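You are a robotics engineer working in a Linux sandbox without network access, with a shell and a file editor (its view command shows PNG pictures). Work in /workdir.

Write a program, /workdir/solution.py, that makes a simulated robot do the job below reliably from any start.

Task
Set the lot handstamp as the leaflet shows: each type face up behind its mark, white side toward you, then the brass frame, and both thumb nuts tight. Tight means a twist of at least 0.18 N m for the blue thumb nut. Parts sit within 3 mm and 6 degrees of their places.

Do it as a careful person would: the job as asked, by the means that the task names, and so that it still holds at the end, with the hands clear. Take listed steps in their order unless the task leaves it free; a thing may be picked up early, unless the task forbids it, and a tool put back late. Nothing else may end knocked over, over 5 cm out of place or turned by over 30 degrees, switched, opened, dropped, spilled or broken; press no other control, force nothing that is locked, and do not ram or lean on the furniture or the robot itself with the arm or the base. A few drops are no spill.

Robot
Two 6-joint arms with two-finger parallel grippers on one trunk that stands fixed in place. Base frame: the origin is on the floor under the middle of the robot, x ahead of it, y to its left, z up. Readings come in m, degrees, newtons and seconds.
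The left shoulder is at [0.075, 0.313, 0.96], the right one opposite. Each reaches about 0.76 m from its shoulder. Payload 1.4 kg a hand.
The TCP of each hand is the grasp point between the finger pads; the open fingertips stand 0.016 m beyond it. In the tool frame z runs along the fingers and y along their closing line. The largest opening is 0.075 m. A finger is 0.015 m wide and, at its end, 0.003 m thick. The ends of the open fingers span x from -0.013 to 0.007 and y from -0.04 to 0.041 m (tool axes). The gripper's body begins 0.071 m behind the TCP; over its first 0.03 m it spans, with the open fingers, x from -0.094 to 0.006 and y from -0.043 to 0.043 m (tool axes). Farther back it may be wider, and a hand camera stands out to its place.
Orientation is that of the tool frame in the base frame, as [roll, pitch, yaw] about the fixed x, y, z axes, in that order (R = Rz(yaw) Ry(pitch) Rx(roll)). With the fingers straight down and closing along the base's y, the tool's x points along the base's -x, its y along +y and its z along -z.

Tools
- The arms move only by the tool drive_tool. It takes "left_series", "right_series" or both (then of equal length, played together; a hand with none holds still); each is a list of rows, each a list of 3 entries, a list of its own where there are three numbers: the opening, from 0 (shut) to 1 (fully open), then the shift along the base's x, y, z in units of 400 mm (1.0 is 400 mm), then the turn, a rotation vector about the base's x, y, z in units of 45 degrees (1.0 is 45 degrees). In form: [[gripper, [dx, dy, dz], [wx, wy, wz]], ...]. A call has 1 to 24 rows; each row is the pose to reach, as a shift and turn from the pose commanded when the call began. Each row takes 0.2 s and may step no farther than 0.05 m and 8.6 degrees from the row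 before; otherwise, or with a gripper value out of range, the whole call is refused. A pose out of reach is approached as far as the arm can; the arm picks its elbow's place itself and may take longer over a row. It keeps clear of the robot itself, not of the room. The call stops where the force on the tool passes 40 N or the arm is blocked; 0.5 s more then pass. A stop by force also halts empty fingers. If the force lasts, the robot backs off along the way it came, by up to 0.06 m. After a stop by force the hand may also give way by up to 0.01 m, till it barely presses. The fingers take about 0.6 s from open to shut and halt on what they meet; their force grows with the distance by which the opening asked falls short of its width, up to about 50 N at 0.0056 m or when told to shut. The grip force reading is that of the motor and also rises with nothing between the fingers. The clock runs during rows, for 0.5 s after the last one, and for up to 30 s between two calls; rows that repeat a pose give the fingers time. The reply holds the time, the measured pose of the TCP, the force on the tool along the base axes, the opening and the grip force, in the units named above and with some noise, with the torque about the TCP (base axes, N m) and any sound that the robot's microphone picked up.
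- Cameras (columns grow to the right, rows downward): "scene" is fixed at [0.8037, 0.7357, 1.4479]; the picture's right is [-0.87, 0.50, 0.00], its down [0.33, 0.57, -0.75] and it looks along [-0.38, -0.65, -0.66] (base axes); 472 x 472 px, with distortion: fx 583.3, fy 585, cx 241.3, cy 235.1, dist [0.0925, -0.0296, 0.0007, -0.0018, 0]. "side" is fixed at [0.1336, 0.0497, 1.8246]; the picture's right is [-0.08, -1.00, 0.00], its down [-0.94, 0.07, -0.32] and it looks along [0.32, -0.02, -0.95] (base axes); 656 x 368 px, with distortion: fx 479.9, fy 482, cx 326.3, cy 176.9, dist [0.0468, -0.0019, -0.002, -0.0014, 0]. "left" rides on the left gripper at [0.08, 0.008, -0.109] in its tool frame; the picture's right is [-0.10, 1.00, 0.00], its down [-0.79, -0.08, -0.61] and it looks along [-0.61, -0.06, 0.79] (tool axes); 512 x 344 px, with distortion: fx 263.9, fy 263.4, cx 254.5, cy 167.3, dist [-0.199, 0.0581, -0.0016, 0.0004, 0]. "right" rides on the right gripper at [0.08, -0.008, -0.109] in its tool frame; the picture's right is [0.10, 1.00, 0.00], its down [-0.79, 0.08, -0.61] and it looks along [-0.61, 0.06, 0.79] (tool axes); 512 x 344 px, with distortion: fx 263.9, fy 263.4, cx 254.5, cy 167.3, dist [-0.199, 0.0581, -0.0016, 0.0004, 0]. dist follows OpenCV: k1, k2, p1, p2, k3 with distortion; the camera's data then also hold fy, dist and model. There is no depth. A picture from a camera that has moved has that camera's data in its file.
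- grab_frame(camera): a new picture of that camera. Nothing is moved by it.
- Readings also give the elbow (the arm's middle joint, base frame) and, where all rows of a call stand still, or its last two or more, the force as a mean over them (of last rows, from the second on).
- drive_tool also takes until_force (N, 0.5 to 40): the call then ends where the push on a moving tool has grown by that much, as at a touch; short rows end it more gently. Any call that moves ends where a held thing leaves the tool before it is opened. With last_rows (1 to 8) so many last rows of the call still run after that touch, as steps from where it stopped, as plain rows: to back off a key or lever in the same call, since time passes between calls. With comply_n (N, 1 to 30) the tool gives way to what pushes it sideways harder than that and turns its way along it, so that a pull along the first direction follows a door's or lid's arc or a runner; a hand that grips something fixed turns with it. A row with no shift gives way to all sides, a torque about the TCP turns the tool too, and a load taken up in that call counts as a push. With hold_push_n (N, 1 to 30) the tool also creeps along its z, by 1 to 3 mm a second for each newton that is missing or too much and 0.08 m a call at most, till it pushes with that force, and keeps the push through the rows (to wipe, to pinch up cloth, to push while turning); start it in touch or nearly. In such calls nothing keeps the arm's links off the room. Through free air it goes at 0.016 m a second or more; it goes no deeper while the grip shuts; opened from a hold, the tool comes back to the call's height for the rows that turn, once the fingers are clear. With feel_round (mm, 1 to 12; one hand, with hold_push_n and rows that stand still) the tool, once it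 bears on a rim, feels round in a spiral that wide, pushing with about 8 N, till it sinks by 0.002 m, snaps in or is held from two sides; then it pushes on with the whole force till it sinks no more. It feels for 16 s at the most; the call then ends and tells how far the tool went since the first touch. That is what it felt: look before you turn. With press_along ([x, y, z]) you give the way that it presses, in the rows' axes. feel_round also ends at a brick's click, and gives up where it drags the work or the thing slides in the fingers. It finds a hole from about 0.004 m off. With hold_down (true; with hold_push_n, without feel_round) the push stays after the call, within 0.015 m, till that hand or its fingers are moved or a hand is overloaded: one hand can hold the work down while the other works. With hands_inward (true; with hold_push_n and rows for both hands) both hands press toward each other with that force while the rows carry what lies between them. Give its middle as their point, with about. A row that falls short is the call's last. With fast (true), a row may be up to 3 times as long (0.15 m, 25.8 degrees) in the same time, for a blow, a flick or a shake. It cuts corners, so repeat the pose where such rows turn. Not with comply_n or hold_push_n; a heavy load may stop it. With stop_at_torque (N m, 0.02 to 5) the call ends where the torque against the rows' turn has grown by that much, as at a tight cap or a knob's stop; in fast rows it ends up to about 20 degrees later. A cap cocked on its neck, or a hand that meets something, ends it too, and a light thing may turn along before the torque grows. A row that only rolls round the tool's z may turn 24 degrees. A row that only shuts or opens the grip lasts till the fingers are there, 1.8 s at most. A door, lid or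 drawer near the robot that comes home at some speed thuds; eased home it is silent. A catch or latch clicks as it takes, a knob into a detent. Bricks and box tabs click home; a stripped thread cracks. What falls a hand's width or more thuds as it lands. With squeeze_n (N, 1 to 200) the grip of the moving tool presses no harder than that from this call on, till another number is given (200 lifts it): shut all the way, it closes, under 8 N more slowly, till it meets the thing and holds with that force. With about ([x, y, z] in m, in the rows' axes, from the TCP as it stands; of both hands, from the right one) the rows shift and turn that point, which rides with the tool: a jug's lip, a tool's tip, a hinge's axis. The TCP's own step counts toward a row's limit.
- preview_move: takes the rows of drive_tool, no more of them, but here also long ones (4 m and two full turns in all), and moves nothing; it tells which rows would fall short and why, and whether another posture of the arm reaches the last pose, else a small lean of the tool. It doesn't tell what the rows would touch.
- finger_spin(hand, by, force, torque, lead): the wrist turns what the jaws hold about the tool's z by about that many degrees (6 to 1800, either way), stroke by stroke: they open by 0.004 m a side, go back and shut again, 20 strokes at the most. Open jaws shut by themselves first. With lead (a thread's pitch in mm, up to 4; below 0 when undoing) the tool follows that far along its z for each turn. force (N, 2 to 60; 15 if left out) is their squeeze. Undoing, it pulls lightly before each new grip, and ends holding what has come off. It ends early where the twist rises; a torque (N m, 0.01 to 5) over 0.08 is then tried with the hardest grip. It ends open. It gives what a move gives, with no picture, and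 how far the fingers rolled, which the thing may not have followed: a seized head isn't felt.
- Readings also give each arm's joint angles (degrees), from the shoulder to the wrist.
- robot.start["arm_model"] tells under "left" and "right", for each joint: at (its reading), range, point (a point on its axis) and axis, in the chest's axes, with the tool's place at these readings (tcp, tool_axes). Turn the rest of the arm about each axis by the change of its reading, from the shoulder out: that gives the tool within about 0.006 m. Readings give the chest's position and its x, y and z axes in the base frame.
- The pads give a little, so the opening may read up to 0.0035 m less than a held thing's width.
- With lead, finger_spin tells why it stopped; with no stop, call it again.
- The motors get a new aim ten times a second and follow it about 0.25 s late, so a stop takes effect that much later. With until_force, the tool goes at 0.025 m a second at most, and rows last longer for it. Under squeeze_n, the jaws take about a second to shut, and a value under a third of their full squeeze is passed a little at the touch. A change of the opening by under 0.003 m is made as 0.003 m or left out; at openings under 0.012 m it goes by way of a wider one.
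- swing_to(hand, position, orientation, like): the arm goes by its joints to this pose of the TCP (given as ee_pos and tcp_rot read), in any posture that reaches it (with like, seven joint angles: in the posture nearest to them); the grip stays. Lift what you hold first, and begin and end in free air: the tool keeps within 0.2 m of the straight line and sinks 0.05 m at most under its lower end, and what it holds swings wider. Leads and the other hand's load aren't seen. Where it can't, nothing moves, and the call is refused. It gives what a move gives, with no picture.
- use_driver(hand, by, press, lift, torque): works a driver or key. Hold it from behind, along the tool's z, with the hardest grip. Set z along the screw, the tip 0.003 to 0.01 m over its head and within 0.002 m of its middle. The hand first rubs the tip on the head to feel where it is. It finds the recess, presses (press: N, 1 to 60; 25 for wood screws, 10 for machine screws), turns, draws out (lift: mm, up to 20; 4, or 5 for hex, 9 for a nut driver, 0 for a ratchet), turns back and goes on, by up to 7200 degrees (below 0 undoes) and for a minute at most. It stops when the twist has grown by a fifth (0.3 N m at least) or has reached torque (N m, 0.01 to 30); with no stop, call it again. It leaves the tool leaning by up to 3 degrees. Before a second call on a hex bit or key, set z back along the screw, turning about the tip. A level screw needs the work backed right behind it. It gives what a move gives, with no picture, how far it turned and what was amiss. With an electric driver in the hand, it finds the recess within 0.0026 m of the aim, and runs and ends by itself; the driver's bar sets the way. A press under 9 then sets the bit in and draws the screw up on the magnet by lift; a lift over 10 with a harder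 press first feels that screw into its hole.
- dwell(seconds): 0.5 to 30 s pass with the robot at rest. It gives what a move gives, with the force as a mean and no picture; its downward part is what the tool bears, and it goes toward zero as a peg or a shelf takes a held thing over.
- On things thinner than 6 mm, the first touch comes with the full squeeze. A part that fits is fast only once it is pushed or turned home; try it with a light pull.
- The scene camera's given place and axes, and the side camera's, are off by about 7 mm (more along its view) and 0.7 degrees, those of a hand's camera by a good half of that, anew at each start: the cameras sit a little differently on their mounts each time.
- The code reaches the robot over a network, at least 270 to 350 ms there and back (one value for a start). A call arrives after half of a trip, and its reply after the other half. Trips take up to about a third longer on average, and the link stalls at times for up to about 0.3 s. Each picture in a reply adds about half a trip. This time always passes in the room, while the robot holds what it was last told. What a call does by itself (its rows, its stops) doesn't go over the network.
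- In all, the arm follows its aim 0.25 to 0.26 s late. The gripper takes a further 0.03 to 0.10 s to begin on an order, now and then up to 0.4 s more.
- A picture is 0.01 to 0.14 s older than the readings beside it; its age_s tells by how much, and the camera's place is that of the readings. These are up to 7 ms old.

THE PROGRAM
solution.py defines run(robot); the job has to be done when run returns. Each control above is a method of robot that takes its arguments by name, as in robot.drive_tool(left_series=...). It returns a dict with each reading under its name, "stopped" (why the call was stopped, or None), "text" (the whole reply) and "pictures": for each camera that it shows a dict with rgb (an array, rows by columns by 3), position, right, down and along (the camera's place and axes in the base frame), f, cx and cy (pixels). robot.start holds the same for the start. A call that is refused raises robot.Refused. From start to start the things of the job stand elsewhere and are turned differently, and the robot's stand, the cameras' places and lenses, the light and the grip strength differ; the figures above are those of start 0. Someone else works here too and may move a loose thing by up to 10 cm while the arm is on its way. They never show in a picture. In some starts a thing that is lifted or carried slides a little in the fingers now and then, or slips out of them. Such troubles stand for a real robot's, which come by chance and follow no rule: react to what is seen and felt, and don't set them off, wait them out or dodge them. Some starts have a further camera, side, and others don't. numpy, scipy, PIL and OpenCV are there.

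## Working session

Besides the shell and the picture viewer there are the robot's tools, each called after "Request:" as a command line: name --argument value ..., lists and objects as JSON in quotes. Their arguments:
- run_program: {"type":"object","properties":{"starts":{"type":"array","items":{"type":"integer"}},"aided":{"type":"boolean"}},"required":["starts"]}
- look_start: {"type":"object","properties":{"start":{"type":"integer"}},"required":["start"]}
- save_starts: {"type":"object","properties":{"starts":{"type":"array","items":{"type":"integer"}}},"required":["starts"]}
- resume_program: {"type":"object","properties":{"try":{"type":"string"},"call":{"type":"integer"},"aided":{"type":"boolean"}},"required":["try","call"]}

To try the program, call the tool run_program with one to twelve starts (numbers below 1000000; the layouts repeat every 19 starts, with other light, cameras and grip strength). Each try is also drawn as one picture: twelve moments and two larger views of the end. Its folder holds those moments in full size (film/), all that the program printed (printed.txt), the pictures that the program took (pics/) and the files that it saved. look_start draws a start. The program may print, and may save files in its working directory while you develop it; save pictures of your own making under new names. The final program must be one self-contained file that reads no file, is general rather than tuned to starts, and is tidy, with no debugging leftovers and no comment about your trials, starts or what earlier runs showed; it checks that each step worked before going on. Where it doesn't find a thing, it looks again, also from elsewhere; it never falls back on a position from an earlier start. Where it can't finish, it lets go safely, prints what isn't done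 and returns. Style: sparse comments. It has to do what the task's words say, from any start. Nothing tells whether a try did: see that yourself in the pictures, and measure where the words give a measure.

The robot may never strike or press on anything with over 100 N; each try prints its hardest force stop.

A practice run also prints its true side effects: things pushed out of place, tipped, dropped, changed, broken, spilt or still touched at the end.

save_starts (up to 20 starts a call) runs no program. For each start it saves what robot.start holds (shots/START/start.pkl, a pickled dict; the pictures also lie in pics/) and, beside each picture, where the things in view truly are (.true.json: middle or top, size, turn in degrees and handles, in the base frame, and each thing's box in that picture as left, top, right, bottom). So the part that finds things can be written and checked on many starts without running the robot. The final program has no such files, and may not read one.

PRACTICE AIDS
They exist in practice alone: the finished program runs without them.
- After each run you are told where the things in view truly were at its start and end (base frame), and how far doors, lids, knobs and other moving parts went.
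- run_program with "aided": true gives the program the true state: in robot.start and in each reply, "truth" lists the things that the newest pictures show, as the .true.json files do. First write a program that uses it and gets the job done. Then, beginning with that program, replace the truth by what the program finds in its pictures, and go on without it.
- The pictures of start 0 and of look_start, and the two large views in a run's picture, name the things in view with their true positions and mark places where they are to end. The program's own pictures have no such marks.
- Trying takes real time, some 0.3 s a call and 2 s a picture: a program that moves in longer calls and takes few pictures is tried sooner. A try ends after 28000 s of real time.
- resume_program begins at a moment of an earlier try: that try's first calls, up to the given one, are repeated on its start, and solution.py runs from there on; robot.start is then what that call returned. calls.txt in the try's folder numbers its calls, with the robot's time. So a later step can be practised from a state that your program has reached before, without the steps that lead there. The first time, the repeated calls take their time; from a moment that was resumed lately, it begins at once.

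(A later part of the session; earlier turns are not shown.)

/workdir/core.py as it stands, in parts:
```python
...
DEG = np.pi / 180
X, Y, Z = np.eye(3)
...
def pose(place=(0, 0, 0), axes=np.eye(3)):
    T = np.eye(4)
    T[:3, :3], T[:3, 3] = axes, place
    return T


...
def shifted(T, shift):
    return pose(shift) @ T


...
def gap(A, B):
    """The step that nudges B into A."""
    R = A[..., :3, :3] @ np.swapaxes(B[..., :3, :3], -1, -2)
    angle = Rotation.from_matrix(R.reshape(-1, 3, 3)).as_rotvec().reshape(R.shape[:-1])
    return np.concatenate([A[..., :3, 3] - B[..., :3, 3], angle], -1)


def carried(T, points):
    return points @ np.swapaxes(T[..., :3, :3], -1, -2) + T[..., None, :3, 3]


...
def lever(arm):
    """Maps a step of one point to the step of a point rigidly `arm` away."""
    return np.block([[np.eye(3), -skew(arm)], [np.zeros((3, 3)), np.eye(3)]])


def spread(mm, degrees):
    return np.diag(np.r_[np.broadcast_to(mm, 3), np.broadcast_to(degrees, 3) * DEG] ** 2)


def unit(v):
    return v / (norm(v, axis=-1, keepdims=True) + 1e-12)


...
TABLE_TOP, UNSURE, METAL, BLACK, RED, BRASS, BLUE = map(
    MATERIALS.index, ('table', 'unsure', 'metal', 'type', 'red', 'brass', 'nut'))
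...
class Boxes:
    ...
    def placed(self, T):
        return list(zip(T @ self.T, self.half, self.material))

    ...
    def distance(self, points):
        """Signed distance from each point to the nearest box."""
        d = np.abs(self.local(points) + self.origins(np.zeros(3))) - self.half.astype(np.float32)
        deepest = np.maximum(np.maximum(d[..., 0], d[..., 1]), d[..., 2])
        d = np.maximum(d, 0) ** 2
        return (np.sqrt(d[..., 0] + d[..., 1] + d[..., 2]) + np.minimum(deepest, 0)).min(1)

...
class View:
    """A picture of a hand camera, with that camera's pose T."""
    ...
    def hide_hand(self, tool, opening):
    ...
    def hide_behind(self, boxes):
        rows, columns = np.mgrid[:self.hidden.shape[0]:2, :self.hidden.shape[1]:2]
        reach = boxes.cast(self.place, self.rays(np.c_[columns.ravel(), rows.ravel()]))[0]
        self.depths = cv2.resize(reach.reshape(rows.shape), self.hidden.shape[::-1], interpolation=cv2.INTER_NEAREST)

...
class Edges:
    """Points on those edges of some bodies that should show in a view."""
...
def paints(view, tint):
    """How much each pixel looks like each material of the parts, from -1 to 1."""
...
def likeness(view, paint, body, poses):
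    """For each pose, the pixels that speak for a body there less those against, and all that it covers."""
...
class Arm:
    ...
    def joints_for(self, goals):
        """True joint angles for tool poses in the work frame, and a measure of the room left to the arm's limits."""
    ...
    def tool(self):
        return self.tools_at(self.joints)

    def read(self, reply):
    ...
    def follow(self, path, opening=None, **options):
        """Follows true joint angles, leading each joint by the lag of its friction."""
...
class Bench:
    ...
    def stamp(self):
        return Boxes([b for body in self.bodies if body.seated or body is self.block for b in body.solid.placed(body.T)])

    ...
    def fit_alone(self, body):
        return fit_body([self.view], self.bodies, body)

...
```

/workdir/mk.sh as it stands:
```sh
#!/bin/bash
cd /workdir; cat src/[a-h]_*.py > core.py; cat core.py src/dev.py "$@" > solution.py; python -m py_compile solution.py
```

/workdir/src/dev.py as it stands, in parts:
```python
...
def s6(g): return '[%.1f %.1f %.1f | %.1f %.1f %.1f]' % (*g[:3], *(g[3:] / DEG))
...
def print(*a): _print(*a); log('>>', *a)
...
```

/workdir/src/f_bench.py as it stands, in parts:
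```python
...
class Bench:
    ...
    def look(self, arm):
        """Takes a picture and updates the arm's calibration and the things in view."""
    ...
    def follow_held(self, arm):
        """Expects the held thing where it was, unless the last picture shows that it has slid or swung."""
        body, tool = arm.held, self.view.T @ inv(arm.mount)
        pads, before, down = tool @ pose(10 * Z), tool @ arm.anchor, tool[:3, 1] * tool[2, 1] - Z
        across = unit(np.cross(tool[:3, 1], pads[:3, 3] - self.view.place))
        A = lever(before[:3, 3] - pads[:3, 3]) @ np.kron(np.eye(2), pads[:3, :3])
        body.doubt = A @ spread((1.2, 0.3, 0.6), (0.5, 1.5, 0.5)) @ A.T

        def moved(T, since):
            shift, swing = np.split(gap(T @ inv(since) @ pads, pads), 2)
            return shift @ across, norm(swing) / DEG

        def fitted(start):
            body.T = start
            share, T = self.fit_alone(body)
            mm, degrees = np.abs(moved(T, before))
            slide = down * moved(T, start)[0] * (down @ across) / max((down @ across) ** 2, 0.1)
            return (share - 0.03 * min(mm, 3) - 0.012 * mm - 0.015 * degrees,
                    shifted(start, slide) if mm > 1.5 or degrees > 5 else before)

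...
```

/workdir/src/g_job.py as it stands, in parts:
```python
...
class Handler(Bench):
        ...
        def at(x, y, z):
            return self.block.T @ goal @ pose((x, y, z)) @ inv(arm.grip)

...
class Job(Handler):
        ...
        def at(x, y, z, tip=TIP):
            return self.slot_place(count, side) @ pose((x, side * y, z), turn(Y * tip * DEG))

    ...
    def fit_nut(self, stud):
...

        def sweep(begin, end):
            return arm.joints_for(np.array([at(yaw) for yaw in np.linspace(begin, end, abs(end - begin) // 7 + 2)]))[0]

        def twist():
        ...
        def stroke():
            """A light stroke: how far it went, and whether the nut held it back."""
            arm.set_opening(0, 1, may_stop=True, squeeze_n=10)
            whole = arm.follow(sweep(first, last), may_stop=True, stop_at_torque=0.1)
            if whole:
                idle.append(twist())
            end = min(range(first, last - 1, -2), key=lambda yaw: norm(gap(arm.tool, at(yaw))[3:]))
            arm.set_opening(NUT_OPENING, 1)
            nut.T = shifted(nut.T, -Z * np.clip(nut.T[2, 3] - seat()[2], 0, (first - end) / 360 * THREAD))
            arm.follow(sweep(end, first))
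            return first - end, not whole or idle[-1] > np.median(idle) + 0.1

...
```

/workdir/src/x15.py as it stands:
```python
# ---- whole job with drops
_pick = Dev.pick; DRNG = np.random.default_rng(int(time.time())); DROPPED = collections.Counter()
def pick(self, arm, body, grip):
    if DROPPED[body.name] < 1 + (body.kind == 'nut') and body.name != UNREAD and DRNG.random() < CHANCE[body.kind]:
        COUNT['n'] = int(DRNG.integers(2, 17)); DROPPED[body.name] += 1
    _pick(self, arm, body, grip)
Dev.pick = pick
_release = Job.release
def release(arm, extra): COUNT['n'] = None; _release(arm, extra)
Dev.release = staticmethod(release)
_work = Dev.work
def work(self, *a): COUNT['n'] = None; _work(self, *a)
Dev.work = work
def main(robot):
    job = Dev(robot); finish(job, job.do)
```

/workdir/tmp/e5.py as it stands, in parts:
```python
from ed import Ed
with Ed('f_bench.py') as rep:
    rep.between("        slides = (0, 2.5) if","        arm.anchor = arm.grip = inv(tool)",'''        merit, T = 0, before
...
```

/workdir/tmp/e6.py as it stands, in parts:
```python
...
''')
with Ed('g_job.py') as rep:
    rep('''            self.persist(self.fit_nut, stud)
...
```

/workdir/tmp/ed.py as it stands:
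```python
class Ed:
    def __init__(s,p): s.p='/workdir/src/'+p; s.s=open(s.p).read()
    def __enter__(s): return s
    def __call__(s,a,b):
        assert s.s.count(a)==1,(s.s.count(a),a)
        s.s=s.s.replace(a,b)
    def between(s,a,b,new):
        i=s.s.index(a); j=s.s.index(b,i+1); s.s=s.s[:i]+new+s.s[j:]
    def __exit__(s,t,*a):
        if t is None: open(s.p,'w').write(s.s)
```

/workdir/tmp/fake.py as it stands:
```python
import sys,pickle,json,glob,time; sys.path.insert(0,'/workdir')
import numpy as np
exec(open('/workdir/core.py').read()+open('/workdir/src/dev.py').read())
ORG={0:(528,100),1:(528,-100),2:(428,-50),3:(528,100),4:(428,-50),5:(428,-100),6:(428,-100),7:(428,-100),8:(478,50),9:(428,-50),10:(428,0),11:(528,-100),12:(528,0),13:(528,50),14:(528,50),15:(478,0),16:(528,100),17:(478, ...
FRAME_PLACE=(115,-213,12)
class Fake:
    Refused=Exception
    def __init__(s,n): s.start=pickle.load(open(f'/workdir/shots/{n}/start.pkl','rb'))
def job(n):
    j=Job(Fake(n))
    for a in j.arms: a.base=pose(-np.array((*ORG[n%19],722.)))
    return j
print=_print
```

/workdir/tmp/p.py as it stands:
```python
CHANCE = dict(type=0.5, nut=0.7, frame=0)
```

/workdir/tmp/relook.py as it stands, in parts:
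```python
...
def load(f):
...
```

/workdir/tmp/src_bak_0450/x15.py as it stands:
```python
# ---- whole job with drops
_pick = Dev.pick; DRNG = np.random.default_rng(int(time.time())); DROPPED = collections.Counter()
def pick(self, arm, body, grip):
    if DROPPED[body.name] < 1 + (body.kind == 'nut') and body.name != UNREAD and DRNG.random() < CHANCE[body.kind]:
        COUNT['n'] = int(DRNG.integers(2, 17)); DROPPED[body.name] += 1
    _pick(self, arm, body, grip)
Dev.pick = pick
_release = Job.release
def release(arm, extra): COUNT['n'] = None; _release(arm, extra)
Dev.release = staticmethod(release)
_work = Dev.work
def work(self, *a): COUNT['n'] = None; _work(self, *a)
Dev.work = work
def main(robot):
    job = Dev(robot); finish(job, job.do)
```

View /workdir/tmp/v.png

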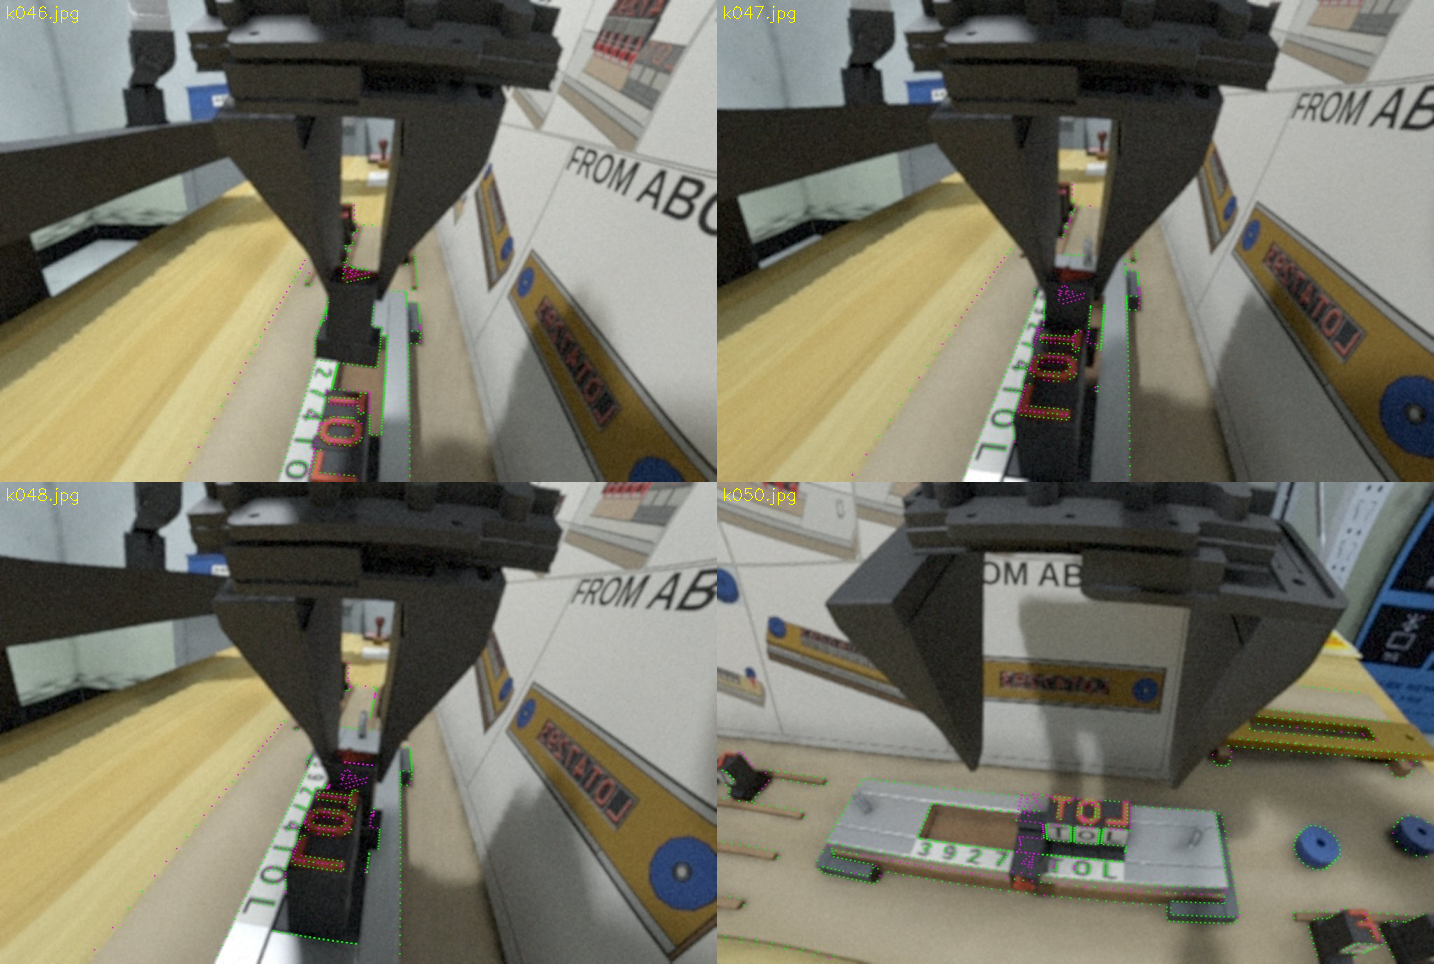

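```bash
cd /workdir; sed -n 68,240p src/c_vision.py; ls tmp/*.py | tr '\n' ' '; ls runs | tr '\n' ' ' | tail -c 900; du -sh runs; df -h . | tail -1
```

```text
        return cv2.remap(self.smooth if image is None else image, uv[..., 0], uv[..., 1], cv2.INTER_CUBIC,
                         borderMode=cv2.BORDER_REPLICATE)

    def across(self, points, tangents):
        """Pixels of edge points, the edges' normals there, and pixels moved per mm."""
        uv = self.project(points)
        motion = np.stack([self.project(points + 0.01 * axis) - uv for axis in np.eye(3)], 1) / 0.01
        along = unit(np.einsum('nk,nkj->nj', tangents, motion))
        normal = np.c_[-along[:, 1], along[:, 0]]
        return uv, normal, np.einsum('nkj,nj->nk', motion, normal)

    def seek(self, uv, normal, expected, shiny, reach):
        """Offsets along the normals to edges of the expected contrast, and their weights."""
        steps = np.arange(-reach - 2, reach + 2.01, 0.5)
        line = uv[:, None] + steps[None, :, None] * normal[:, None]
        side = np.c_[normal[:, 1], -normal[:, 0]][:, None]
        profile = sum(self.sample(line + k * side) for k in (-1, 0, 1)) / 3
        logs = np.log(np.maximum(profile, 0) + 8)
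        found = (logs[:, 6:] - logs[:, :-6]) @ CONTRAST.T
        alike = (unit(found) * unit(expected)[:, None]).sum(2) > 0.4
        same_hue = (unit(found[..., 1:]) * unit(expected[:, 1:])[:, None]).sum(2) > 0.6
        good = (norm(found, axis=2) > 0.12) & (alike | (shiny != 0)[:, None] & same_hue | (shiny[:, None] * found[..., 0] > 0.7))
        slope = norm(profile[:, 4:-2] - profile[:, 2:-4], axis=2)
        before, here, after = slope[:, :-2], slope[:, 1:-1], slope[:, 2:]
        peak = (here >= before) & (here > after) & (here > 4) & good[:, 1:-1]
        offset = steps[4:-4] + 0.25 * (after - before) / np.maximum(2 * here - before - after, 1e-6)
        merit = np.minimum(here / (slope.max(1, keepdims=True) + 1e-6), 0.6)
        merit = np.where(peak, merit * np.exp(-0.85 * np.minimum((offset / reach) ** 2, 9)), 0)
        each, best = np.arange(len(uv)), merit.argmax(1)
        weight = (merit[each, best] > 0) * np.minimum(here[each, best] / 25, 1)
        offset = np.where(weight > 0, offset[each, best], reach)
        middle = len(steps) // 2
        self.lit = profile[:, middle - 4:middle + 5].max((1, 2)) > 32
        return offset, weight


class Edges:
    """Points on those edges of some bodies that should show in a view."""

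    def __init__(self, view, bodies, spacing=3.0, only=None):
        self.bodies = bodies
        wanted = np.array([only is None or body in only for body in bodies])
        scene = Boxes([b for body in bodies for b in body.looks.placed(body.T)])
        owner = np.repeat(np.arange(len(bodies)), [12 * len(body.looks) for body in bodies])
        ends = carried(scene.T, scene.half[:, None] * CORNERS)[:, BOX_EDGES].reshape(-1, 2, 3)
        start, span = ends[:, 0], ends[:, 1] - ends[:, 0]
        length = norm(span, axis=1)
        nearest = np.clip(((view.place - start) * span).sum(1) / length ** 2, 0, 1)
        distance = norm(start + span * nearest[:, None] - view.place, axis=1)
        count = np.minimum(length / distance * view.focal[0] / (spacing * (1 + (length > 30))), 70).astype(int)
        count *= wanted[owner] & ~np.isin(scene.material, [TABLE_TOP, UNSURE]).repeat(12)
        edge = np.repeat(np.arange(len(count)), count)
        part = (np.arange(len(edge)) - np.repeat(np.cumsum(count) - count, count) + 0.5) / count[edge]
        points, tangents, owner = start[edge] + span[edge] * part[:, None], unit(span[edge]), owner[edge]
        for i in np.flatnonzero(wanted):
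            sight = carried(bodies[i].T, bodies[i].print_edges[:, 0]) - view.place
            printed = bodies[i].print_edges[view.focal[0] * norm(np.cross(sight, Y), axis=1) > 0.8 * (sight ** 2).sum(1)]
            points = np.vstack([points, carried(bodies[i].T, printed[:, 0])])
            tangents = np.vstack([tangents, printed[:, 1] @ bodies[i].T[:3, :3].T])
            owner = np.r_[owner, np.full(len(printed), i)]
        some = np.flatnonzero(view.shows(points))
        sight = points[some] - view.place
        some = some[scene.cast(view.place, unit(sight))[0] > norm(sight, axis=1) - 0.4]
        rays = unit(points[some] - view.place)
        aside = unit(np.cross(rays, tangents[some]))
        colours, kinds = [], []
        for pixels in (-1.3, -0.15, 0.15, 1.3):
            reach, first, normal = scene.cast(view.place, rays + aside * pixels / view.focal[0])
            colours.append(LOG_COLOURS[scene.material[first], (normal[:, 2] < 0.7).astype(int)])
            kinds.append(np.where(np.isfinite(reach), scene.material[first], UNSURE))
        colours, kinds = np.array(colours), np.array(kinds)
        expected = (colours[3] - colours[0]) @ CONTRAST.T
        expected[some >= len(edge)] = X
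        keep = ((kinds[0] == kinds[1]) & (kinds[2] == kinds[3]) & (kinds != UNSURE).all(0)
                & (norm(colours[0] - colours[1], axis=1) < 0.6) & (norm(colours[2] - colours[3], axis=1) < 0.6)
                & (norm(expected, axis=1) > 0.45))
        some = some[keep]
        self.owner, self.expected = owner[some], expected[keep]
        gloss = (kinds == METAL) + 2 * (kinds == BRASS)
        self.shiny = (np.sign(gloss[3] - gloss[0]) * (kinds != BLACK).all(0))[keep]
        self.slack = (1 + (kinds == RED).any(0))[keep]
        back = inv(np.array([body.T for body in bodies]))[self.owner]
        self.points = carried(back, points[some, None])[:, 0]
        self.tangents = (back[:, :3, :3] @ tangents[some, :, None])[..., 0]

    def __len__(self):
        return len(self.owner)

    def measure(self, view, poses, reach):
        """Offsets, weights, points, and each offset's change per mm that its point moves."""
        T = poses[self.owner]
        points = carried(T, self.points[:, None])[:, 0]
        uv, normal, rate = view.across(points, (T[:, :3, :3] @ self.tangents[..., None])[..., 0])
        offset, weight = view.seek(uv, normal, self.expected, self.shiny, reach)
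        return offset, 2.5 * weight / (1 + (offset / (0.3 * reach)) ** 2) * min(1, (3 / reach) ** 2), points, rate


def share_of(fits, lit, rate):
    """How many edge points could be judged, and the share that fit in the worse direction."""
    judged = fits | lit
    tells = unit(rate[:, :2]) ** 2
    return judged.sum(), ((fits @ tells + 2 * fits.sum() / max(judged.sum(), 1)) / (judged @ tells + 2)).min()


def align(view, edges, expected, doubt, reaches):
    """Moves the camera alone onto the edges; gives the share of them that fit."""
    poses = np.array([body.T for body in edges.bodies])
    for reach in reaches:
        offset, weight, points, rate = edges.measure(view, poses, reach)
        J = -np.c_[rate, np.cross(points - view.place, rate)]
        view.T = nudged(view.T, solve(J.T @ (J * weight[:, None]) + inv(doubt),
                                      J.T @ (weight * offset) + solve(doubt, gap(expected, view.T))))
    return share_of(np.abs(offset) < edges.slack, view.lit, rate)[1]


def fit_body(views, bodies, body, reaches=(5, 4, 3, 2, 2)):
    """Moves one body alone onto its edges in some views; gives how well they fit, and its pose."""
    sights = [(view, Edges(view, [body] + [b for b in bodies if b is not body], only=[body])) for view in views]
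    sights, T, shares = [sight for sight in sights if len(sight[1]) >= 12], body.T, []
    for reach in reaches:
        H, g, shares = inv(body.doubt), solve(body.doubt, gap(body.T, T)), []
        for view, edges in sights:
            offset, weight, points, rate = edges.measure(view, T[None], reach)
            J = np.c_[rate, np.cross(points - T[:3, 3], rate)]
            H, g = H + J.T @ (J * weight[:, None]), g + J.T @ (weight * offset)
            count, share = share_of(np.abs(offset) < edges.slack, view.lit, rate)
            shares.append(share * min(count / 25, 1))
        T = nudged(T, solve(H, g))
    return sum(shares) / len(views), T


def adjust(view, edges, expected, doubt, reaches):
    """Fits camera and bodies together.

    Gives the camera's doubt and, for each body in view, its pose, its doubt, how
    many of its edge points were tried and the share that fit.
    """
    seen = np.unique(edges.owner)
    poses = np.array([body.T for body in edges.bodies])
    column = 6 + 6 * np.searchsorted(seen, edges.owner)[:, None] + np.arange(6)
    held = np.array([body.holder is not None for body in edges.bodies])
    before, first = poses.copy(), view.T.copy()
    for reach in reaches:
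        offset, weight, points, rate = edges.measure(view, poses, reach)
        J = np.zeros((len(edges), 6 + 6 * len(seen)))
        J[:, :6] = -np.c_[rate, np.cross(points - view.place, rate)] * ~held[edges.owner, None]
        own = np.c_[rate, np.cross(points - poses[edges.owner, :3, 3], rate)]
        np.put_along_axis(J, column, own, 1)
        H, g = J.T @ (J * weight[:, None]), J.T @ (weight * offset)
        ride = view.T @ inv(first)
        priors = [(doubt, gap(expected, view.T))]
        priors += [(edges.bodies[i].doubt, gap(ride @ before[i] if held[i] else before[i], poses[i])) for i in seen]
        for k, (prior, pull) in enumerate(priors):
            part = slice(6 * k, 6 * k + 6)
            H[part, part] += inv(prior)
            g[part] += solve(prior, pull)
        step = solve(H, g).reshape(-1, 6)
        ride = nudged(view.T, step[0]) @ inv(view.T)
        view.T = ride @ view.T
        for i, own_step in zip(seen, step[1:]):
            poses[i] = nudged(poses[i], own_step)
            if held[i]:
                poses[i] = ride @ poses[i]
    C = inv(H)
    fits = np.abs(offset) < edges.slack
    found = {edges.bodies[i]: (poses[i], C[6 * k:6 * k + 6, 6 * k:6 * k + 6],
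                               *share_of(*(a[edges.owner == i] for a in (fits, view.lit, rate))))
             for k, i in enumerate(seen, 1)}
    return C[:6, :6], found


def learn_marks(view, block):
    """Edge points of the marks printed along the slot, each with its tangent."""
tmp/a1.py tmp/a2.py tmp/a3.py tmp/b1.py tmp/b2.py tmp/b3.py tmp/b4.py tmp/ba0.py tmp/ba1.py tmp/ba2.py tmp/c1.py tmp/core_059.py tmp/core_before_shiny.py tmp/crop.py tmp/dry.py tmp/e1.py tmp/e2.py tmp/e3.py tmp/e4.py tmp/e5.py tmp/e6.py tmp/ed.py tmp/el.py tmp/elb.py tmp/f1.py tmp/f2.py tmp/faceeval.py tmp/faceset.py tmp/faceshow.py tmp/fake.py tmp/fin.py tmp/fin2.py tmp/flex.py tmp/g1.py tmp/glyph.py tmp/glyph2.py tmp/h1.py tmp/h2.py tmp/hue.py tmp/k1.py tmp/k2.py tmp/k3.py tmp/lg.py tmp/lk.py tmp/mm.py tmp/mont.py tmp/msgs.py tmp/nutz.py tmp/nutz2.py tmp/o1.py tmp/org.py tmp/p.py tmp/p1.py tmp/p10.py tmp/p2.py tmp/p3.py tmp/p4.py tmp/p5.py tmp/p6.py tmp/p7.py tmp/p8.py tmp/p9.py tmp/pl1.py tmp/pl2.py tmp/q1.py tmp/q2.py tmp/q3.py tmp/q4.py tmp/q5.py tmp/relook.py tmp/sc.py tmp/slid2.py tmp/slid3.py tmp/slides.py tmp/slips.py tmp/smoke.py tmp/t1.py tmp/t2.py tmp/tr.py tmp/v1.py tmp/v2.py tmp/v2run.py tmp/v3.py tmp/v4.py tmp/z.py tmp/z2.py 08 037_start111 038_start112 039_start120 039_start121 039_start122 039_start123 039_start124 039_start125 040_start125 041_start125 042_start125 043_start111 043_start120 043_start125 044_start125 045_start111 045_start125 046_start111 046_start125 047_start125 048_start126 048_start127 048_start128 048_start130 048_start133 048_start134 048_start136 048_start144 049_start152 049_start153 049_start155 049_start163 049_start164 049_start165 049_start166 049_start168 050_start173 050_start175 050_start176 050_start177 050_start178 050_start179 050_start180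 050_start181 050_start186 050_start188 051_start181 052_start181 053_start181 054_start186 055_start186 056_start200 056_start202 056_start205 056_start213 057_start205 057_start213 057_start219 057_start222 057_start226 058_start213 059_start230 059_start231 059_start233 059_start235 059_start237 059_start239 059_start241 059_start243 11G	runs
/dev/vda        252G   12G   70G  15% /
```

```bash
cd /workdir; cat tmp/slid3.py | cut -c1-260; grep -h SLID runs/04[89]*/trace.txt runs/05*/trace.txt | sed 's/^ *\(k[0-9]*\).*\] \(.*\)held\(.*\)SLID/\1 \2 SLID/' | cut -c1-200
```

```text
exec(open('/workdir/tmp/hue.py').read().split("if __name__")[0])
import types
A={}; inj=float(sys.argv[1]); step=int(sys.argv[2]); n=0
j=job(0)
for run in sorted(glob.glob('runs/03[7-9]_start*')):
    anchor=None
    for f in sorted(glob.glob(run+'/k*.pkl')):
        d=pickle.load(open(f,'rb'))
        if not any(b[3] for b in d['bodies']): anchor=None; continue
        if anchor is None: anchor=d['grip']
        n+=1
        real='123/k05' in f and f[-7:-4]>'054'
        if n%step and not real or '125/k1' in f or '123/k06' in f: continue
        d,v,B=load(f); b=[b for b in B if b.holder][0]; tool=d['T']@inv(d['mount']); down=tool[:3,1]*tool[2,1]-Z
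        arm=types.SimpleNamespace(held=b,mount=d['mount'],anchor=inv(tool)@shifted(tool@anchor,-down*inj)); b.holder=arm; arm.taken=arm.anchor
        j.bodies,j.view=B,v; j.follow_held(arm); g=gap(tool@arm.anchor,tool@anchor)
        if real: print(f,g[:3],g[3:]/DEG); continue
        A.setdefault(b.kind,[]).append((f[-12:-4],g[2],norm(g[3:])/DEG))
for k,v in A.items():
    a=np.array([x[1:] for x in v]); print(inj,k,len(a),'bad',(np.abs(a[:,0])>2).sum(),'swung',(a[:,1]>1).sum(),'rms %.1f'%np.sqrt(np.mean(a[:,0]**2)),[(x[0],round(float(x[1]),1),round(x[2])) for x in v if abs(x[1])>2 or x[2]>1][:14])
k033 block:88/307 O:79/49  SLID [0.8 -0.0 -4.4 | -0.0 -0.0 -0.0]  TRUE[-0.7  0.6 -3.7] y-0 t1/3
k134 block:78/201 frame:75/221  SLID [0.7 0.0 -4.5 | 0.0 0.0 0.0]  TRUE[ 0.1 -1.6  0.7] y1 t18/18
k115 block:91/263 9:73/53 2:100/14 3:87/65 7:59/17 4:67/15 T:100/4  SLID [0.7 -0.0 1.9 | 0.0 0.0 0.0]  TRUE[-1.2 -0.5  0.7] y0 t1/1
k119 block:100/11 9:62/47 2:72/38 3:77/6 7:70/37 O:89/52 frame:83/266 4:67/26 T:92/27  SLID [1.9 -0.0 5.0 | 0.0 -0.0 -0.0]  TRUE[ 0.9 -1.2  1.1] y-0 t0/0
k036 block:70/55 O:47/50  SLID [0.4 0.0 2.2 | 0.0 -0.0 0.0]  TRUE[ 0.5 -0.3  2.3] y0 t1/1
k017 block:90/293 3:93/61  SLID [1.0 -0.0 2.8 | -0.0 -0.0 0.0]  TRUE[-1.4  0.7  1.4] y0 t1/2
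k044 2:85/32 L:70/96  SLID [-1.7 0.0 -2.5 | -0.0 -0.0 0.0]  TRUE[ 0.2 -1.3 -0.3] y-1 t1/1
k080 block:90/163 L:57/36 7:56/35 4:44/39 O:100/27 T:100/41  SLID [-1.6 -0.0 4.6 | 0.0 -0.0 0.0]  TRUE[ 1.2 -0.2  3.8] y0 t5/7
k054 block:90/313 9:50/6 3:58/13 7:100/12 4:100/19  SLID [1.1 -0.0 1.9 | -0.0 -0.0 0.0]  TRUE[ 0.5 -0.3  3.7] y-0 t4/5
k115 block:78/79 9:75/33 2:84/15 3:78/31 L:100/4 7:67/24 4:39/9 O:82/21 T:100/12 frame:75/265  SLID [-0.0 -0.0 3.8 | -0.0 -0.0 0.0]  TRUE[ 0.4 -0.   0.4] y-0 t1/1
k060 block:91/20 O:80/58  SLID [-1.5 0.0 -2.5 | 0.0 -0.0 0.0]  TRUE[-0.4  0.5 -1.8] y1 t2/1
k108 block:86/84 3:65/37 nut:78/25  SLID [-0.1 0.0 4.5 | 0.0 0.0 -0.0]  TRUE[ 0.2  0.7 -0.4] y-52 t1/1
k028 block:81/219 9:75/44 3:58/32  SLID [-0.1 0.0 3.2 | 0.0 -0.0 0.0]  TRUE[-0.2  0.2  1.2] y-0 t4/5
k060 block:92/244 2:49/8 9:86/10 4:100/4 T:84/20  SLID [1.1 -0.0 1.9 | 0.0 -0.0 -0.0]  TRUE[0.9 0.2 2.5] y-1 t4/5
k091 block:39/42 2:74/29 9:70/40 3:88/26 L:100/27 7:80/27 O:83/53 T:86/20 frame:74/172 4:82/26  SLID [0.5 -0.0 3.0 | 0.0 0.0 0.0]  TRUE[ 0.5 -1.  -0.4] y0 t1/0
k040 block:75/257 9:76/29 2:66/44 7:91/65  SLID [0.6 0.0 3.3 | 0.0 -0.0 0.0]  TRUE[0.4 0.6 1.5] y-0 t5/5
k049 block:75/228 9:67/53 2:67/56 3:80/63 7:61/38 4:93/63  SLID [0.9 0.0 2.5 | -0.0 -0.0 -0.0]  TRUE[-0.1 -0.5 -0.2] y0 t4/4
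k064 block:92/213 O:91/24 T:70/11  SLID [1.8 -0.0 3.1 | 0.0 0.0 -0.0]  TRUE[0.  0.5 0.5] y-0 t5/4
k046 9:19/55  SLID [-0.4 0.0 -0.4 | -0.0 8.0 -0.0]  TRUE[ 0.4  1.6 -0.6] y0 t1/9
k048 block:91/510 3:58/12 9:100/29  SLID [0.0 -0.0 0.2 | 0.0 -8.0 0.0]  TRUE[-0.3 -2.4  0.1] y0 t7/8
k059 block:93/94 E:70/123 L:66/131 ?:91/36  SLID [-1.7 0.0 -1.5 | 0.0 0.0 0.0]  TRUE[ 1.  -0.4 -0.9] y-13 t81/83
k014 block:93/480 3:88/47  SLID [0.1 0.0 4.7 | -0.0 0.0 0.0]  TRUE[0.2 0.1 1. ] y0 t3/3
k038 block:87/275 ?:64/32  SLID [0.6 -0.0 2.1 | 0.0 0.0 0.0]  TRUE[ 1.7 -0.3 -0.7] y-1 t91/90
k280 block:16/68 3:47/10 nut:92/33  SLID [0.8 0.0 -4.3 | 0.0 0.0 0.0]  TRUE[-4.5 -2.8 -4.6] y-51 t3/0
k161 block:88/154 2:64/79 7:64/60 4:59/54 T:59/48 O:66/47 L:69/43  SLID [1.2 0.0 2.7 | 0.0 -0.0 -0.0]  TRUE[0.1 1.7 0.6] y0 t5/5
k171 block:91/156 7:63/43 4:64/40 T:71/38 O:47/59 L:81/59  SLID [-1.2 -0.0 -2.7 | 0.0 -0.0 0.0]  TRUE[ 0.  -0.3  0.1] y0 t3/3
k047 block:91/183 L:73/62 O:71/59 T:54/54 4:91/25  SLID [4.4 -0.0 7.4 | 0.0 -0.0 -0.0]  TRUE[ 1.4 -0.7  8.7] y-3 t5/3
k060 block:93/31 O:73/106 T:76/57  SLID [1.0 0.0 1.7 | -0.0 0.0 0.0]  TRUE[ 0.2 -2.   0.2] y-0 t2/2
k061 block:83/258 T:71/29 4:71/12  SLID [-1.1 0.0 -1.8 | 0.0 0.0 -0.0]  TRUE[ 0.5 -0.3 -0.1] y-0 t5/5
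k061 block:66/16 O:98/63  SLID [1.3 -0.0 2.3 | -0.0 -0.0 0.0]  TRUE[ 0.9 -1.9  0.9] y-0 t1/1
```

```bash
cd /workdir; cat > tmp/s1.py <<'E'
exec(open('/workdir/tmp/relook.py').read().rsplit('if __name__',1)[0])
import re
ORG={0:(528,100),3:(528,100),16:(528,100),1:(528,-100),11:(528,-100),2:(428,-50),4:(428,-50),9:(428,-50),5:(428,-100),6:(428,-100),7:(428,-100),8:(478,50),17:(478,50),18:(478,50),10:(428,0),12:(528,0),13:(528,50),14:(528,50),15:(478,0)}
OUT=[]; part=int(sys.argv[1])
for run in sorted(glob.glob('runs/04[89]*')+glob.glob('runs/05[09]*'))[part::2]:
    org=np.r_[ORG[int(run.split('start')[1])%19],722.]
    for f in sorted(glob.glob(run+'/k*.pkl')):
        p=pickle.load(open(f,'rb'))
        held=[b for b in p['bodies'] if b[3]]
        if not held or not held[0][0].startswith('type') or not p['truth']: continue
        j,arm,p=load(f); body=arm.held; v=j.view=View(p['pic'],p['T']); tool=v.T@inv(arm.mount); v.hide_hand(tool,arm.opening)
        before=tool@p['grip']
        if before[2,2]<0.9 or Boxes(j.board.solid.placed(pose())+j.block.solid.placed(j.block.T)).distance(carried(before,body.outline)).min()<4: continue
        if before[2,3]>40 and len(OUT)%3: OUT.append(None); continue
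        th=p['truth']; th=th['things'] if isinstance(th,dict) else th
        mid=carried(before,17.7*Z[None])[0]; c=[np.array(t['centre'])*1000-org-mid for t in th if t['name'].endswith('type')]
        if not c: continue
        err=min(c,key=norm)
        if abs(err[2])>1.6 or norm(err)>3.5: continue
        pads,down=tool@pose(10*Z),tool[:3,1]*tool[2,1]-Z; across=unit(np.cross(tool[:3,1],pads[:3,3]-v.place))
        A=lever(before[:3,3]-pads[:3,3])@np.kron(np.eye(2),pads[:3,:3]); body.doubt=A@spread((1.2,.3,.6),(.5,1.5,.5))@A.T
        paint=paints(v,arm.tint); v.hide_behind(j.stamp()); rows=[]
        for d in np.arange(-7.5,10.1,2.5):
            body.T=start=shifted(before,down*d); share,T=j.fit_alone(body)
            e=Edges(v,[body]+[b for b in j.bodies if b is not body],only=[body])
            sh,sw=np.split(gap(T@inv(before)@pads,pads),2)
            (s,),(c,)=likeness(v,paint,body,T[None])
            pts,nr,mat=body.skin; keep=mat==RED; red=types_ns=type('B',(),{'skin':(pts[keep],nr[keep],mat[keep])})
            (rs,),(rc,)=likeness(v,paint,red,T[None])
            rows.append((share,len(e),sh@across,norm(sw)/DEG,s,c,rs,rc))
        OUT.append((f,before[2,3],down@across,np.array(rows)))
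pickle.dump([o for o in OUT if o],open('tmp/s1_%d.pkl'%part,'wb'))
E
export OMP_NUM_THREADS=1 OPENBLAS_NUM_THREADS=1; (timeout 570 python tmp/s1.py 0 & timeout 570 python tmp/s1.py 1; wait); ls -la tmp/s1_*
```

```text
-rw-r--r-- 1 agent agent 182783 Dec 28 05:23 tmp/s1_0.pkl
-rw-r--r-- 1 agent agent 201302 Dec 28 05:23 tmp/s1_1.pkl
```

```bash
cd /workdir; cat > tmp/s2.py <<'E'
import pickle,numpy as np,itertools
np.set_printoptions(precision=2,suppress=True,linewidth=200)
D=pickle.load(open('tmp/s1_0.pkl','rb'))+pickle.load(open('tmp/s1_1.pkl','rb')); print(len(D))
ds=np.arange(-7.5,10.1,2.5)
def decide(R,da,k,w):
    # before = index k (k=3: no slide; k=2: slid 2.5; k=1: slid 5)
    base=ds[k]*da; best=(-9,0)
    for i in range(max(k-1,0),min(k+5,8)):
        share,n,mm,deg,s,c,rs,rc=R[i]; m=abs(mm-base)
        merit=share*min(n/w['n'],1)**w['p']-.03*min(m,3)-w['mm']*m-.015*deg+w['l']*s/(c+30)+w['r']*rs/(rc+8)
        slide=ds[i]+(mm-ds[i]*da)*da/max(da*da,.1)
        best=max(best,(merit,slide if m>1.5 and share>0.5 else ds[k]))
    return best[1]
def ev(w,show=False):
    out=[]
    for k in (3,2,1):
        e=np.array([decide(R,da,k,w) for f,z,da,R in D])
        out.append('%d/%d'%((abs(e)>3).sum(),(e>5).sum()))
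        if show and k==3: print([(D[i][0][5:-4],round(e[i],1)) for i in np.flatnonzero(abs(e)>3)])
    return ' '.join(out)
w0=dict(n=25,p=0,mm=.012,l=0,r=0)
print('base',ev(w0,True))
for ch in [dict(n=45,p=1),dict(n=70,p=.5),dict(l=.5),dict(l=1),dict(r=.2),dict(r=.4),dict(r=.8),dict(l=1,r=.3),dict(l=1,r=.3,n=70,p=.5),dict(l=2,n=70,p=.5),dict(mm=.025),dict(l=1,mm=.025),dict(r=.4,mm=.025),dict(r=.4,n=70,p=.5)]:
    print(ch,ev({**w0,**ch}))
E
python tmp/s2.py
```

```text
622
[]
base 0/0 2/1 170/0
{'n': 45, 'p': 1} 5/3 6/3 175/0
{'n': 70, 'p': 0.5} 0/0 2/0 173/0
{'l': 0.5} 0/0 0/0 162/0
{'l': 1} 0/0 0/0 160/0
{'r': 0.2} 0/0 1/1 164/0
{'r': 0.4} 0/0 0/0 162/0
{'r': 0.8} 0/0 0/0 164/0
{'l': 1, 'r': 0.3} 0/0 0/0 160/0
{'l': 1, 'r': 0.3, 'n': 70, 'p': 0.5} 0/0 0/0 166/0
{'l': 2, 'n': 70, 'p': 0.5} 0/0 0/0 162/0
{'mm': 0.025} 0/0 0/0 173/0
{'l': 1, 'mm': 0.025} 0/0 0/0 162/0
{'r': 0.4, 'mm': 0.025} 0/0 0/0 167/0
{'r': 0.4, 'n': 70, 'p': 0.5} 0/0 0/0 167/0
```

```bash
cd /workdir; cat >> tmp/s2.py <<'E'
for f,z,da,R in D:
    if '235/k04' in f: print(f,z,da); print(R)
print(np.percentile([abs(d[2]) for d in D],[5,25,50,75]))
E
python tmp/s2.py | tail -32
```

```text
{'n': 70, 'p': 0.5} 0/0 2/0 173/0
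{'l': 0.5} 0/0 0/0 162/0
{'l': 1} 0/0 0/0 160/0
{'r': 0.2} 0/0 1/1 164/0
{'r': 0.4} 0/0 0/0 162/0
{'r': 0.8} 0/0 0/0 164/0
{'l': 1, 'r': 0.3} 0/0 0/0 160/0
{'l': 1, 'r': 0.3, 'n': 70, 'p': 0.5} 0/0 0/0 166/0
{'l': 2, 'n': 70, 'p': 0.5} 0/0 0/0 162/0
{'mm': 0.025} 0/0 0/0 173/0
{'l': 1, 'mm': 0.025} 0/0 0/0 162/0
{'r': 0.4, 'mm': 0.025} 0/0 0/0 167/0
{'r': 0.4, 'n': 70, 'p': 0.5} 0/0 0/0 167/0
runs/059_start235/k045.pkl 41.580646628695504 0.8869304570181791
[[   0.17   71.     -4.96    1.32  792.03 2423.33 -161.18  213.85]
 [   0.42   72.     -2.32    1.84 1224.3  2512.17   28.09  203.92]
 [   0.7    76.     -1.4     0.77 1454.64 2503.15  138.2   207.43]
 [   0.78   78.     -0.94    0.92 1468.89 2451.94  139.68  201.5 ]
 [   0.55   88.      1.49    1.15 1394.58 2447.7    82.05  199.13]
 [   0.57   93.      3.95    1.56 1049.75 2480.65 -137.54  197.39]
 [   0.48   88.      4.62    0.89 1035.24 2441.01 -155.68  195.35]
 [   0.25   92.      7.86    1.03  605.9  2491.68 -196.75  196.75]]
runs/059_start235/k047.pkl 31.906651798218284 0.8918428946040429
[[   0.19   67.     -7.62    0.63  275.67 2171.33 -198.77  198.77]
 [   0.19   67.     -4.2     1.92  436.42 1948.73 -182.33  205.93]
 [   0.6    76.     -0.57    0.53  745.58 1822.17   84.49  200.55]
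 [   0.75   80.      0.06    0.4   905.2  1687.32  123.22  197.06]
 [   0.73   88.      0.16    1.01  863.42 1662.55  120.37  190.76]
 [   0.56   79.      2.13    0.48  772.4  1517.56   69.13  193.01]
 [   0.48   70.      5.8     0.31  467.46 1434.5  -180.74  194.96]
 [   0.73   70.      7.72    0.31  374.67 1314.22 -192.75  192.75]]
[0.11 0.38 0.57 0.82]
```

```bash
cd /workdir; cat > tmp/e1.py <<'E'
from ed import Ed
with Ed('f_bench.py') as rep:
    rep("""        def fitted(start):
            body.T = start
            share, T = self.fit_alone(body)
""","""        def hue(T):
            support, covered = likeness(self.view, paint, body, T[None])
            return support[0] / (covered[0] + 30)

        def fitted(start):
            body.T = start
            share, T = self.fit_alone(body)
            share -= 1.5 * max(hue(before) - hue(T), 0)
""")
    rep("""        body.doubt = A @ spread((1.2, 0.3, 0.6), (0.5, 1.5, 0.5)) @ A.T
""","""        body.doubt = A @ spread((1.2, 0.3, 0.6), (0.5, 1.5, 0.5)) @ A.T
        paint = paints(self.view, arm.tint)
        self.view.hide_behind(self.stamp())
""")
with Ed('g_job.py') as rep:
    rep("""        def sweep(begin, end):
            return arm.joints_for(np.array([at(yaw) for yaw in np.linspace(begin, end, abs(end - begin) // 7 + 2)]))[0]
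""","""        def sweep(begin, end, lift=0):
            tools = np.array([at(yaw) for yaw in np.linspace(begin, end, abs(end - begin) // 7 + 2)])
            return arm.joints_for(shifted(tools, Z * lift))[0]
""")
    rep("""            whole = arm.follow(sweep(first, last), may_stop=True, stop_at_torque=0.1)
""","""            # A nut that was taken too low must not be lifted off its stud.
            low = min(gap(arm.tool, at(first))[2] + 1, 0)
            whole = arm.follow(sweep(first, last, low), may_stop=True, stop_at_torque=0.1)
""")
E
PYTHONPATH=tmp python tmp/e1.py; ./mk.sh; python - <<'E'
exec(open('/workdir/tmp/relook.py').read().rsplit('if __name__',1)[0])
import re
n=0
for f in sorted(glob.glob('runs/04[89]*/trace.txt')+glob.glob('runs/05*/trace.txt')):
    for l in open(f):
        if 'SLID' in l:
            k=l.split()[0]; j,arm,p=load(f[:-9]+k+'.pkl'); g=arm.anchor; t=time.time()
            try: j.look(arm)
            except Unseen: continue
            print(f[5:17],k,arm.held.kind,'new',s6(gap(pose(-10*Z)@arm.anchor@inv(pose(-10*Z)@g),pose())),l[l.index('SLID'):].strip(),'%.1fs'%(time.time()-t))
E
```

```text
048_start127 k033 type new [0.0 0.0 0.0 | -0.0 -0.0 -0.0] SLID [0.8 -0.0 -4.4 | -0.0 -0.0 -0.0]  TRUE[-0.7  0.6 -3.7] y-0 t1/3 0.2s
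048_start127 k134 frame new [0.0 -0.0 -0.0 | 0.0 0.0 0.0] SLID [0.7 0.0 -4.5 | 0.0 0.0 0.0]  TRUE[ 0.1 -1.6  0.7] y1 t18/18 0.2s
048_start130 k115 type new [0.7 -0.0 1.9 | -0.0 0.0 0.0] SLID [0.7 -0.0 1.9 | 0.0 0.0 0.0]  TRUE[-1.2 -0.5  0.7] y0 t1/1 0.2s
048_start133 k119 frame new [1.9 -0.0 5.1 | 0.0 -0.0 0.0] SLID [1.9 -0.0 5.0 | 0.0 -0.0 -0.0]  TRUE[ 0.9 -1.2  1.1] y-0 t0/0 0.2s
048_start136 k036 type new [-0.0 -0.0 -0.0 | -0.0 0.0 -0.0] SLID [0.4 0.0 2.2 | 0.0 -0.0 0.0]  TRUE[ 0.5 -0.3  2.3] y0 t1/1 0.2s
049_start163 k017 type new [0.8 -0.0 2.4 | 0.0 -0.0 0.0] SLID [1.0 -0.0 2.8 | -0.0 -0.0 0.0]  TRUE[-1.4  0.7  1.4] y0 t1/2 0.2s
049_start163 k044 type new [-1.7 0.0 -2.5 | -0.0 -0.0 -0.0] SLID [-1.7 0.0 -2.5 | -0.0 -0.0 0.0]  TRUE[ 0.2 -1.3 -0.3] y-1 t1/1 0.2s
049_start165 k080 type new [-1.4 -0.0 3.9 | -0.0 -0.0 -0.0] SLID [-1.6 -0.0 4.6 | 0.0 -0.0 0.0]  TRUE[ 1.2 -0.2  3.8] y0 t5/7 0.1s
050_start177 k054 type new [0.0 -0.0 0.0 | -0.0 0.0 0.0] SLID [1.1 -0.0 1.9 | -0.0 -0.0 0.0]  TRUE[ 0.5 -0.3  3.7] y-0 t4/5 0.1s
050_start178 k115 frame new [-0.0 -0.0 3.9 | 0.0 0.0 -0.0] SLID [-0.0 -0.0 3.8 | -0.0 -0.0 0.0]  TRUE[ 0.4 -0.   0.4] y-0 t1/1 0.2s
050_start179 k060 type new [-1.5 0.0 -2.5 | 0.0 -0.0 0.0] SLID [-1.5 0.0 -2.5 | 0.0 -0.0 0.0]  TRUE[-0.4  0.5 -1.8] y1 t2/1 0.2s
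050_start180 k108 nut new [-0.1 0.0 4.6 | 0.0 0.0 0.0] SLID [-0.1 0.0 4.5 | 0.0 0.0 -0.0]  TRUE[ 0.2  0.7 -0.4] y-52 t1/1 0.3s
050_start181 k028 type new [-0.0 0.0 0.0 | 0.0 0.0 0.0] SLID [-0.1 0.0 3.2 | 0.0 -0.0 0.0]  TRUE[-0.2  0.2  1.2] y-0 t4/5 0.2s
050_start181 k060 type new [0.0 -0.0 0.0 | 0.0 -0.0 -0.0] SLID [1.1 -0.0 1.9 | 0.0 -0.0 -0.0]  TRUE[0.9 0.2 2.5] y-1 t4/5 0.2s
050_start186 k091 frame new [0.4 -0.0 2.5 | -0.0 0.0 0.0] SLID [0.5 -0.0 3.0 | 0.0 0.0 0.0]  TRUE[ 0.5 -1.  -0.4] y0 t1/0 0.2s
050_start188 k040 type new [0.6 0.0 3.3 | 0.0 -0.0 -0.0] SLID [0.6 0.0 3.3 | 0.0 -0.0 0.0]  TRUE[0.4 0.6 1.5] y-0 t5/5 0.2s
050_start188 k049 type new [0.8 0.0 2.3 | -0.0 0.0 0.0] SLID [0.9 0.0 2.5 | -0.0 -0.0 -0.0]  TRUE[-0.1 -0.5 -0.2] y0 t4/4 0.2s
050_start188 k064 type new [1.8 -0.0 3.2 | 0.0 0.0 0.0] SLID [1.8 -0.0 3.1 | 0.0 0.0 -0.0]  TRUE[0.  0.5 0.5] y-0 t5/4 0.2s
056_start202 k046 type new [-0.4 -0.0 -0.4 | 0.0 8.0 -0.0] SLID [-0.4 0.0 -0.4 | -0.0 8.0 -0.0]  TRUE[ 0.4  1.6 -0.6] y0 t1/9 0.2s
056_start202 k048 type new [0.0 -0.0 0.0 | -0.0 -0.0 0.0] SLID [0.0 -0.0 0.2 | 0.0 -8.0 0.0]  TRUE[-0.3 -2.4  0.1] y0 t7/8 0.2s
056_start205 k059 type new [-1.7 0.0 -1.5 | 0.0 0.0 -0.0] SLID [-1.7 0.0 -1.5 | 0.0 0.0 0.0]  TRUE[ 1.  -0.4 -0.9] y-13 t81/83 0.2s
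057_start213 k014 type new [0.1 0.0 3.3 | 0.0 0.0 0.0] SLID [0.1 0.0 4.7 | -0.0 0.0 0.0]  TRUE[0.2 0.1 1. ] y0 t3/3 0.3s
057_start219 k038 type new [0.0 0.0 0.0 | -0.0 -0.0 0.0] SLID [0.6 -0.0 2.1 | 0.0 0.0 0.0]  TRUE[ 1.7 -0.3 -0.7] y-1 t91/90 0.2s
057_start222 k280 nut new [-0.0 -0.0 0.0 | -0.0 0.0 -0.0] SLID [0.8 0.0 -4.3 | 0.0 0.0 0.0]  TRUE[-4.5 -2.8 -4.6] y-51 t3/0 0.6s
057_start226 k161 type new [1.3 0.0 2.8 | 0.0 -0.0 0.0] SLID [1.2 0.0 2.7 | 0.0 -0.0 -0.0]  TRUE[0.1 1.7 0.6] y0 t5/5 0.2s
057_start226 k171 type new [0.0 -0.0 0.0 | -0.0 -0.0 0.0] SLID [-1.2 -0.0 -2.7 | 0.0 -0.0 0.0]  TRUE[ 0.  -0.3  0.1] y0 t3/3 0.2s
059_start235 k047 type new [0.0 -0.0 0.0 | -0.0 -0.0 -0.0] SLID [4.4 -0.0 7.4 | 0.0 -0.0 -0.0]  TRUE[ 1.4 -0.7  8.7] y-3 t5/3 0.2s
059_start237 k060 type new [1.0 0.0 1.7 | 0.0 -0.0 0.0] SLID [1.0 0.0 1.7 | -0.0 0.0 0.0]  TRUE[ 0.2 -2.   0.2] y-0 t2/2 0.2s
059_start237 k061 type new [0.0 -0.0 0.0 | 0.0 0.0 -0.0] SLID [-1.1 0.0 -1.8 | 0.0 0.0 -0.0]  TRUE[ 0.5 -0.3 -0.1] y-0 t5/5 0.1s
059_start243 k061 type new [1.3 -0.0 2.3 | -0.0 -0.0 -0.0] SLID [1.3 -0.0 2.3 | -0.0 -0.0 0.0]  TRUE[ 0.9 -1.9  0.9] y-0 t1/1 0.2s
```

```bash
cd /workdir; echo "CHANCE = dict(type=0.4, nut=0.5, frame=0.4)" > tmp/p.py; ./mk.sh src/x14.py src/x15.py tmp/p.py; rm -rf runs/00* runs/01* runs/02*; du -sh runs
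```

```text
9.4G	runs
```

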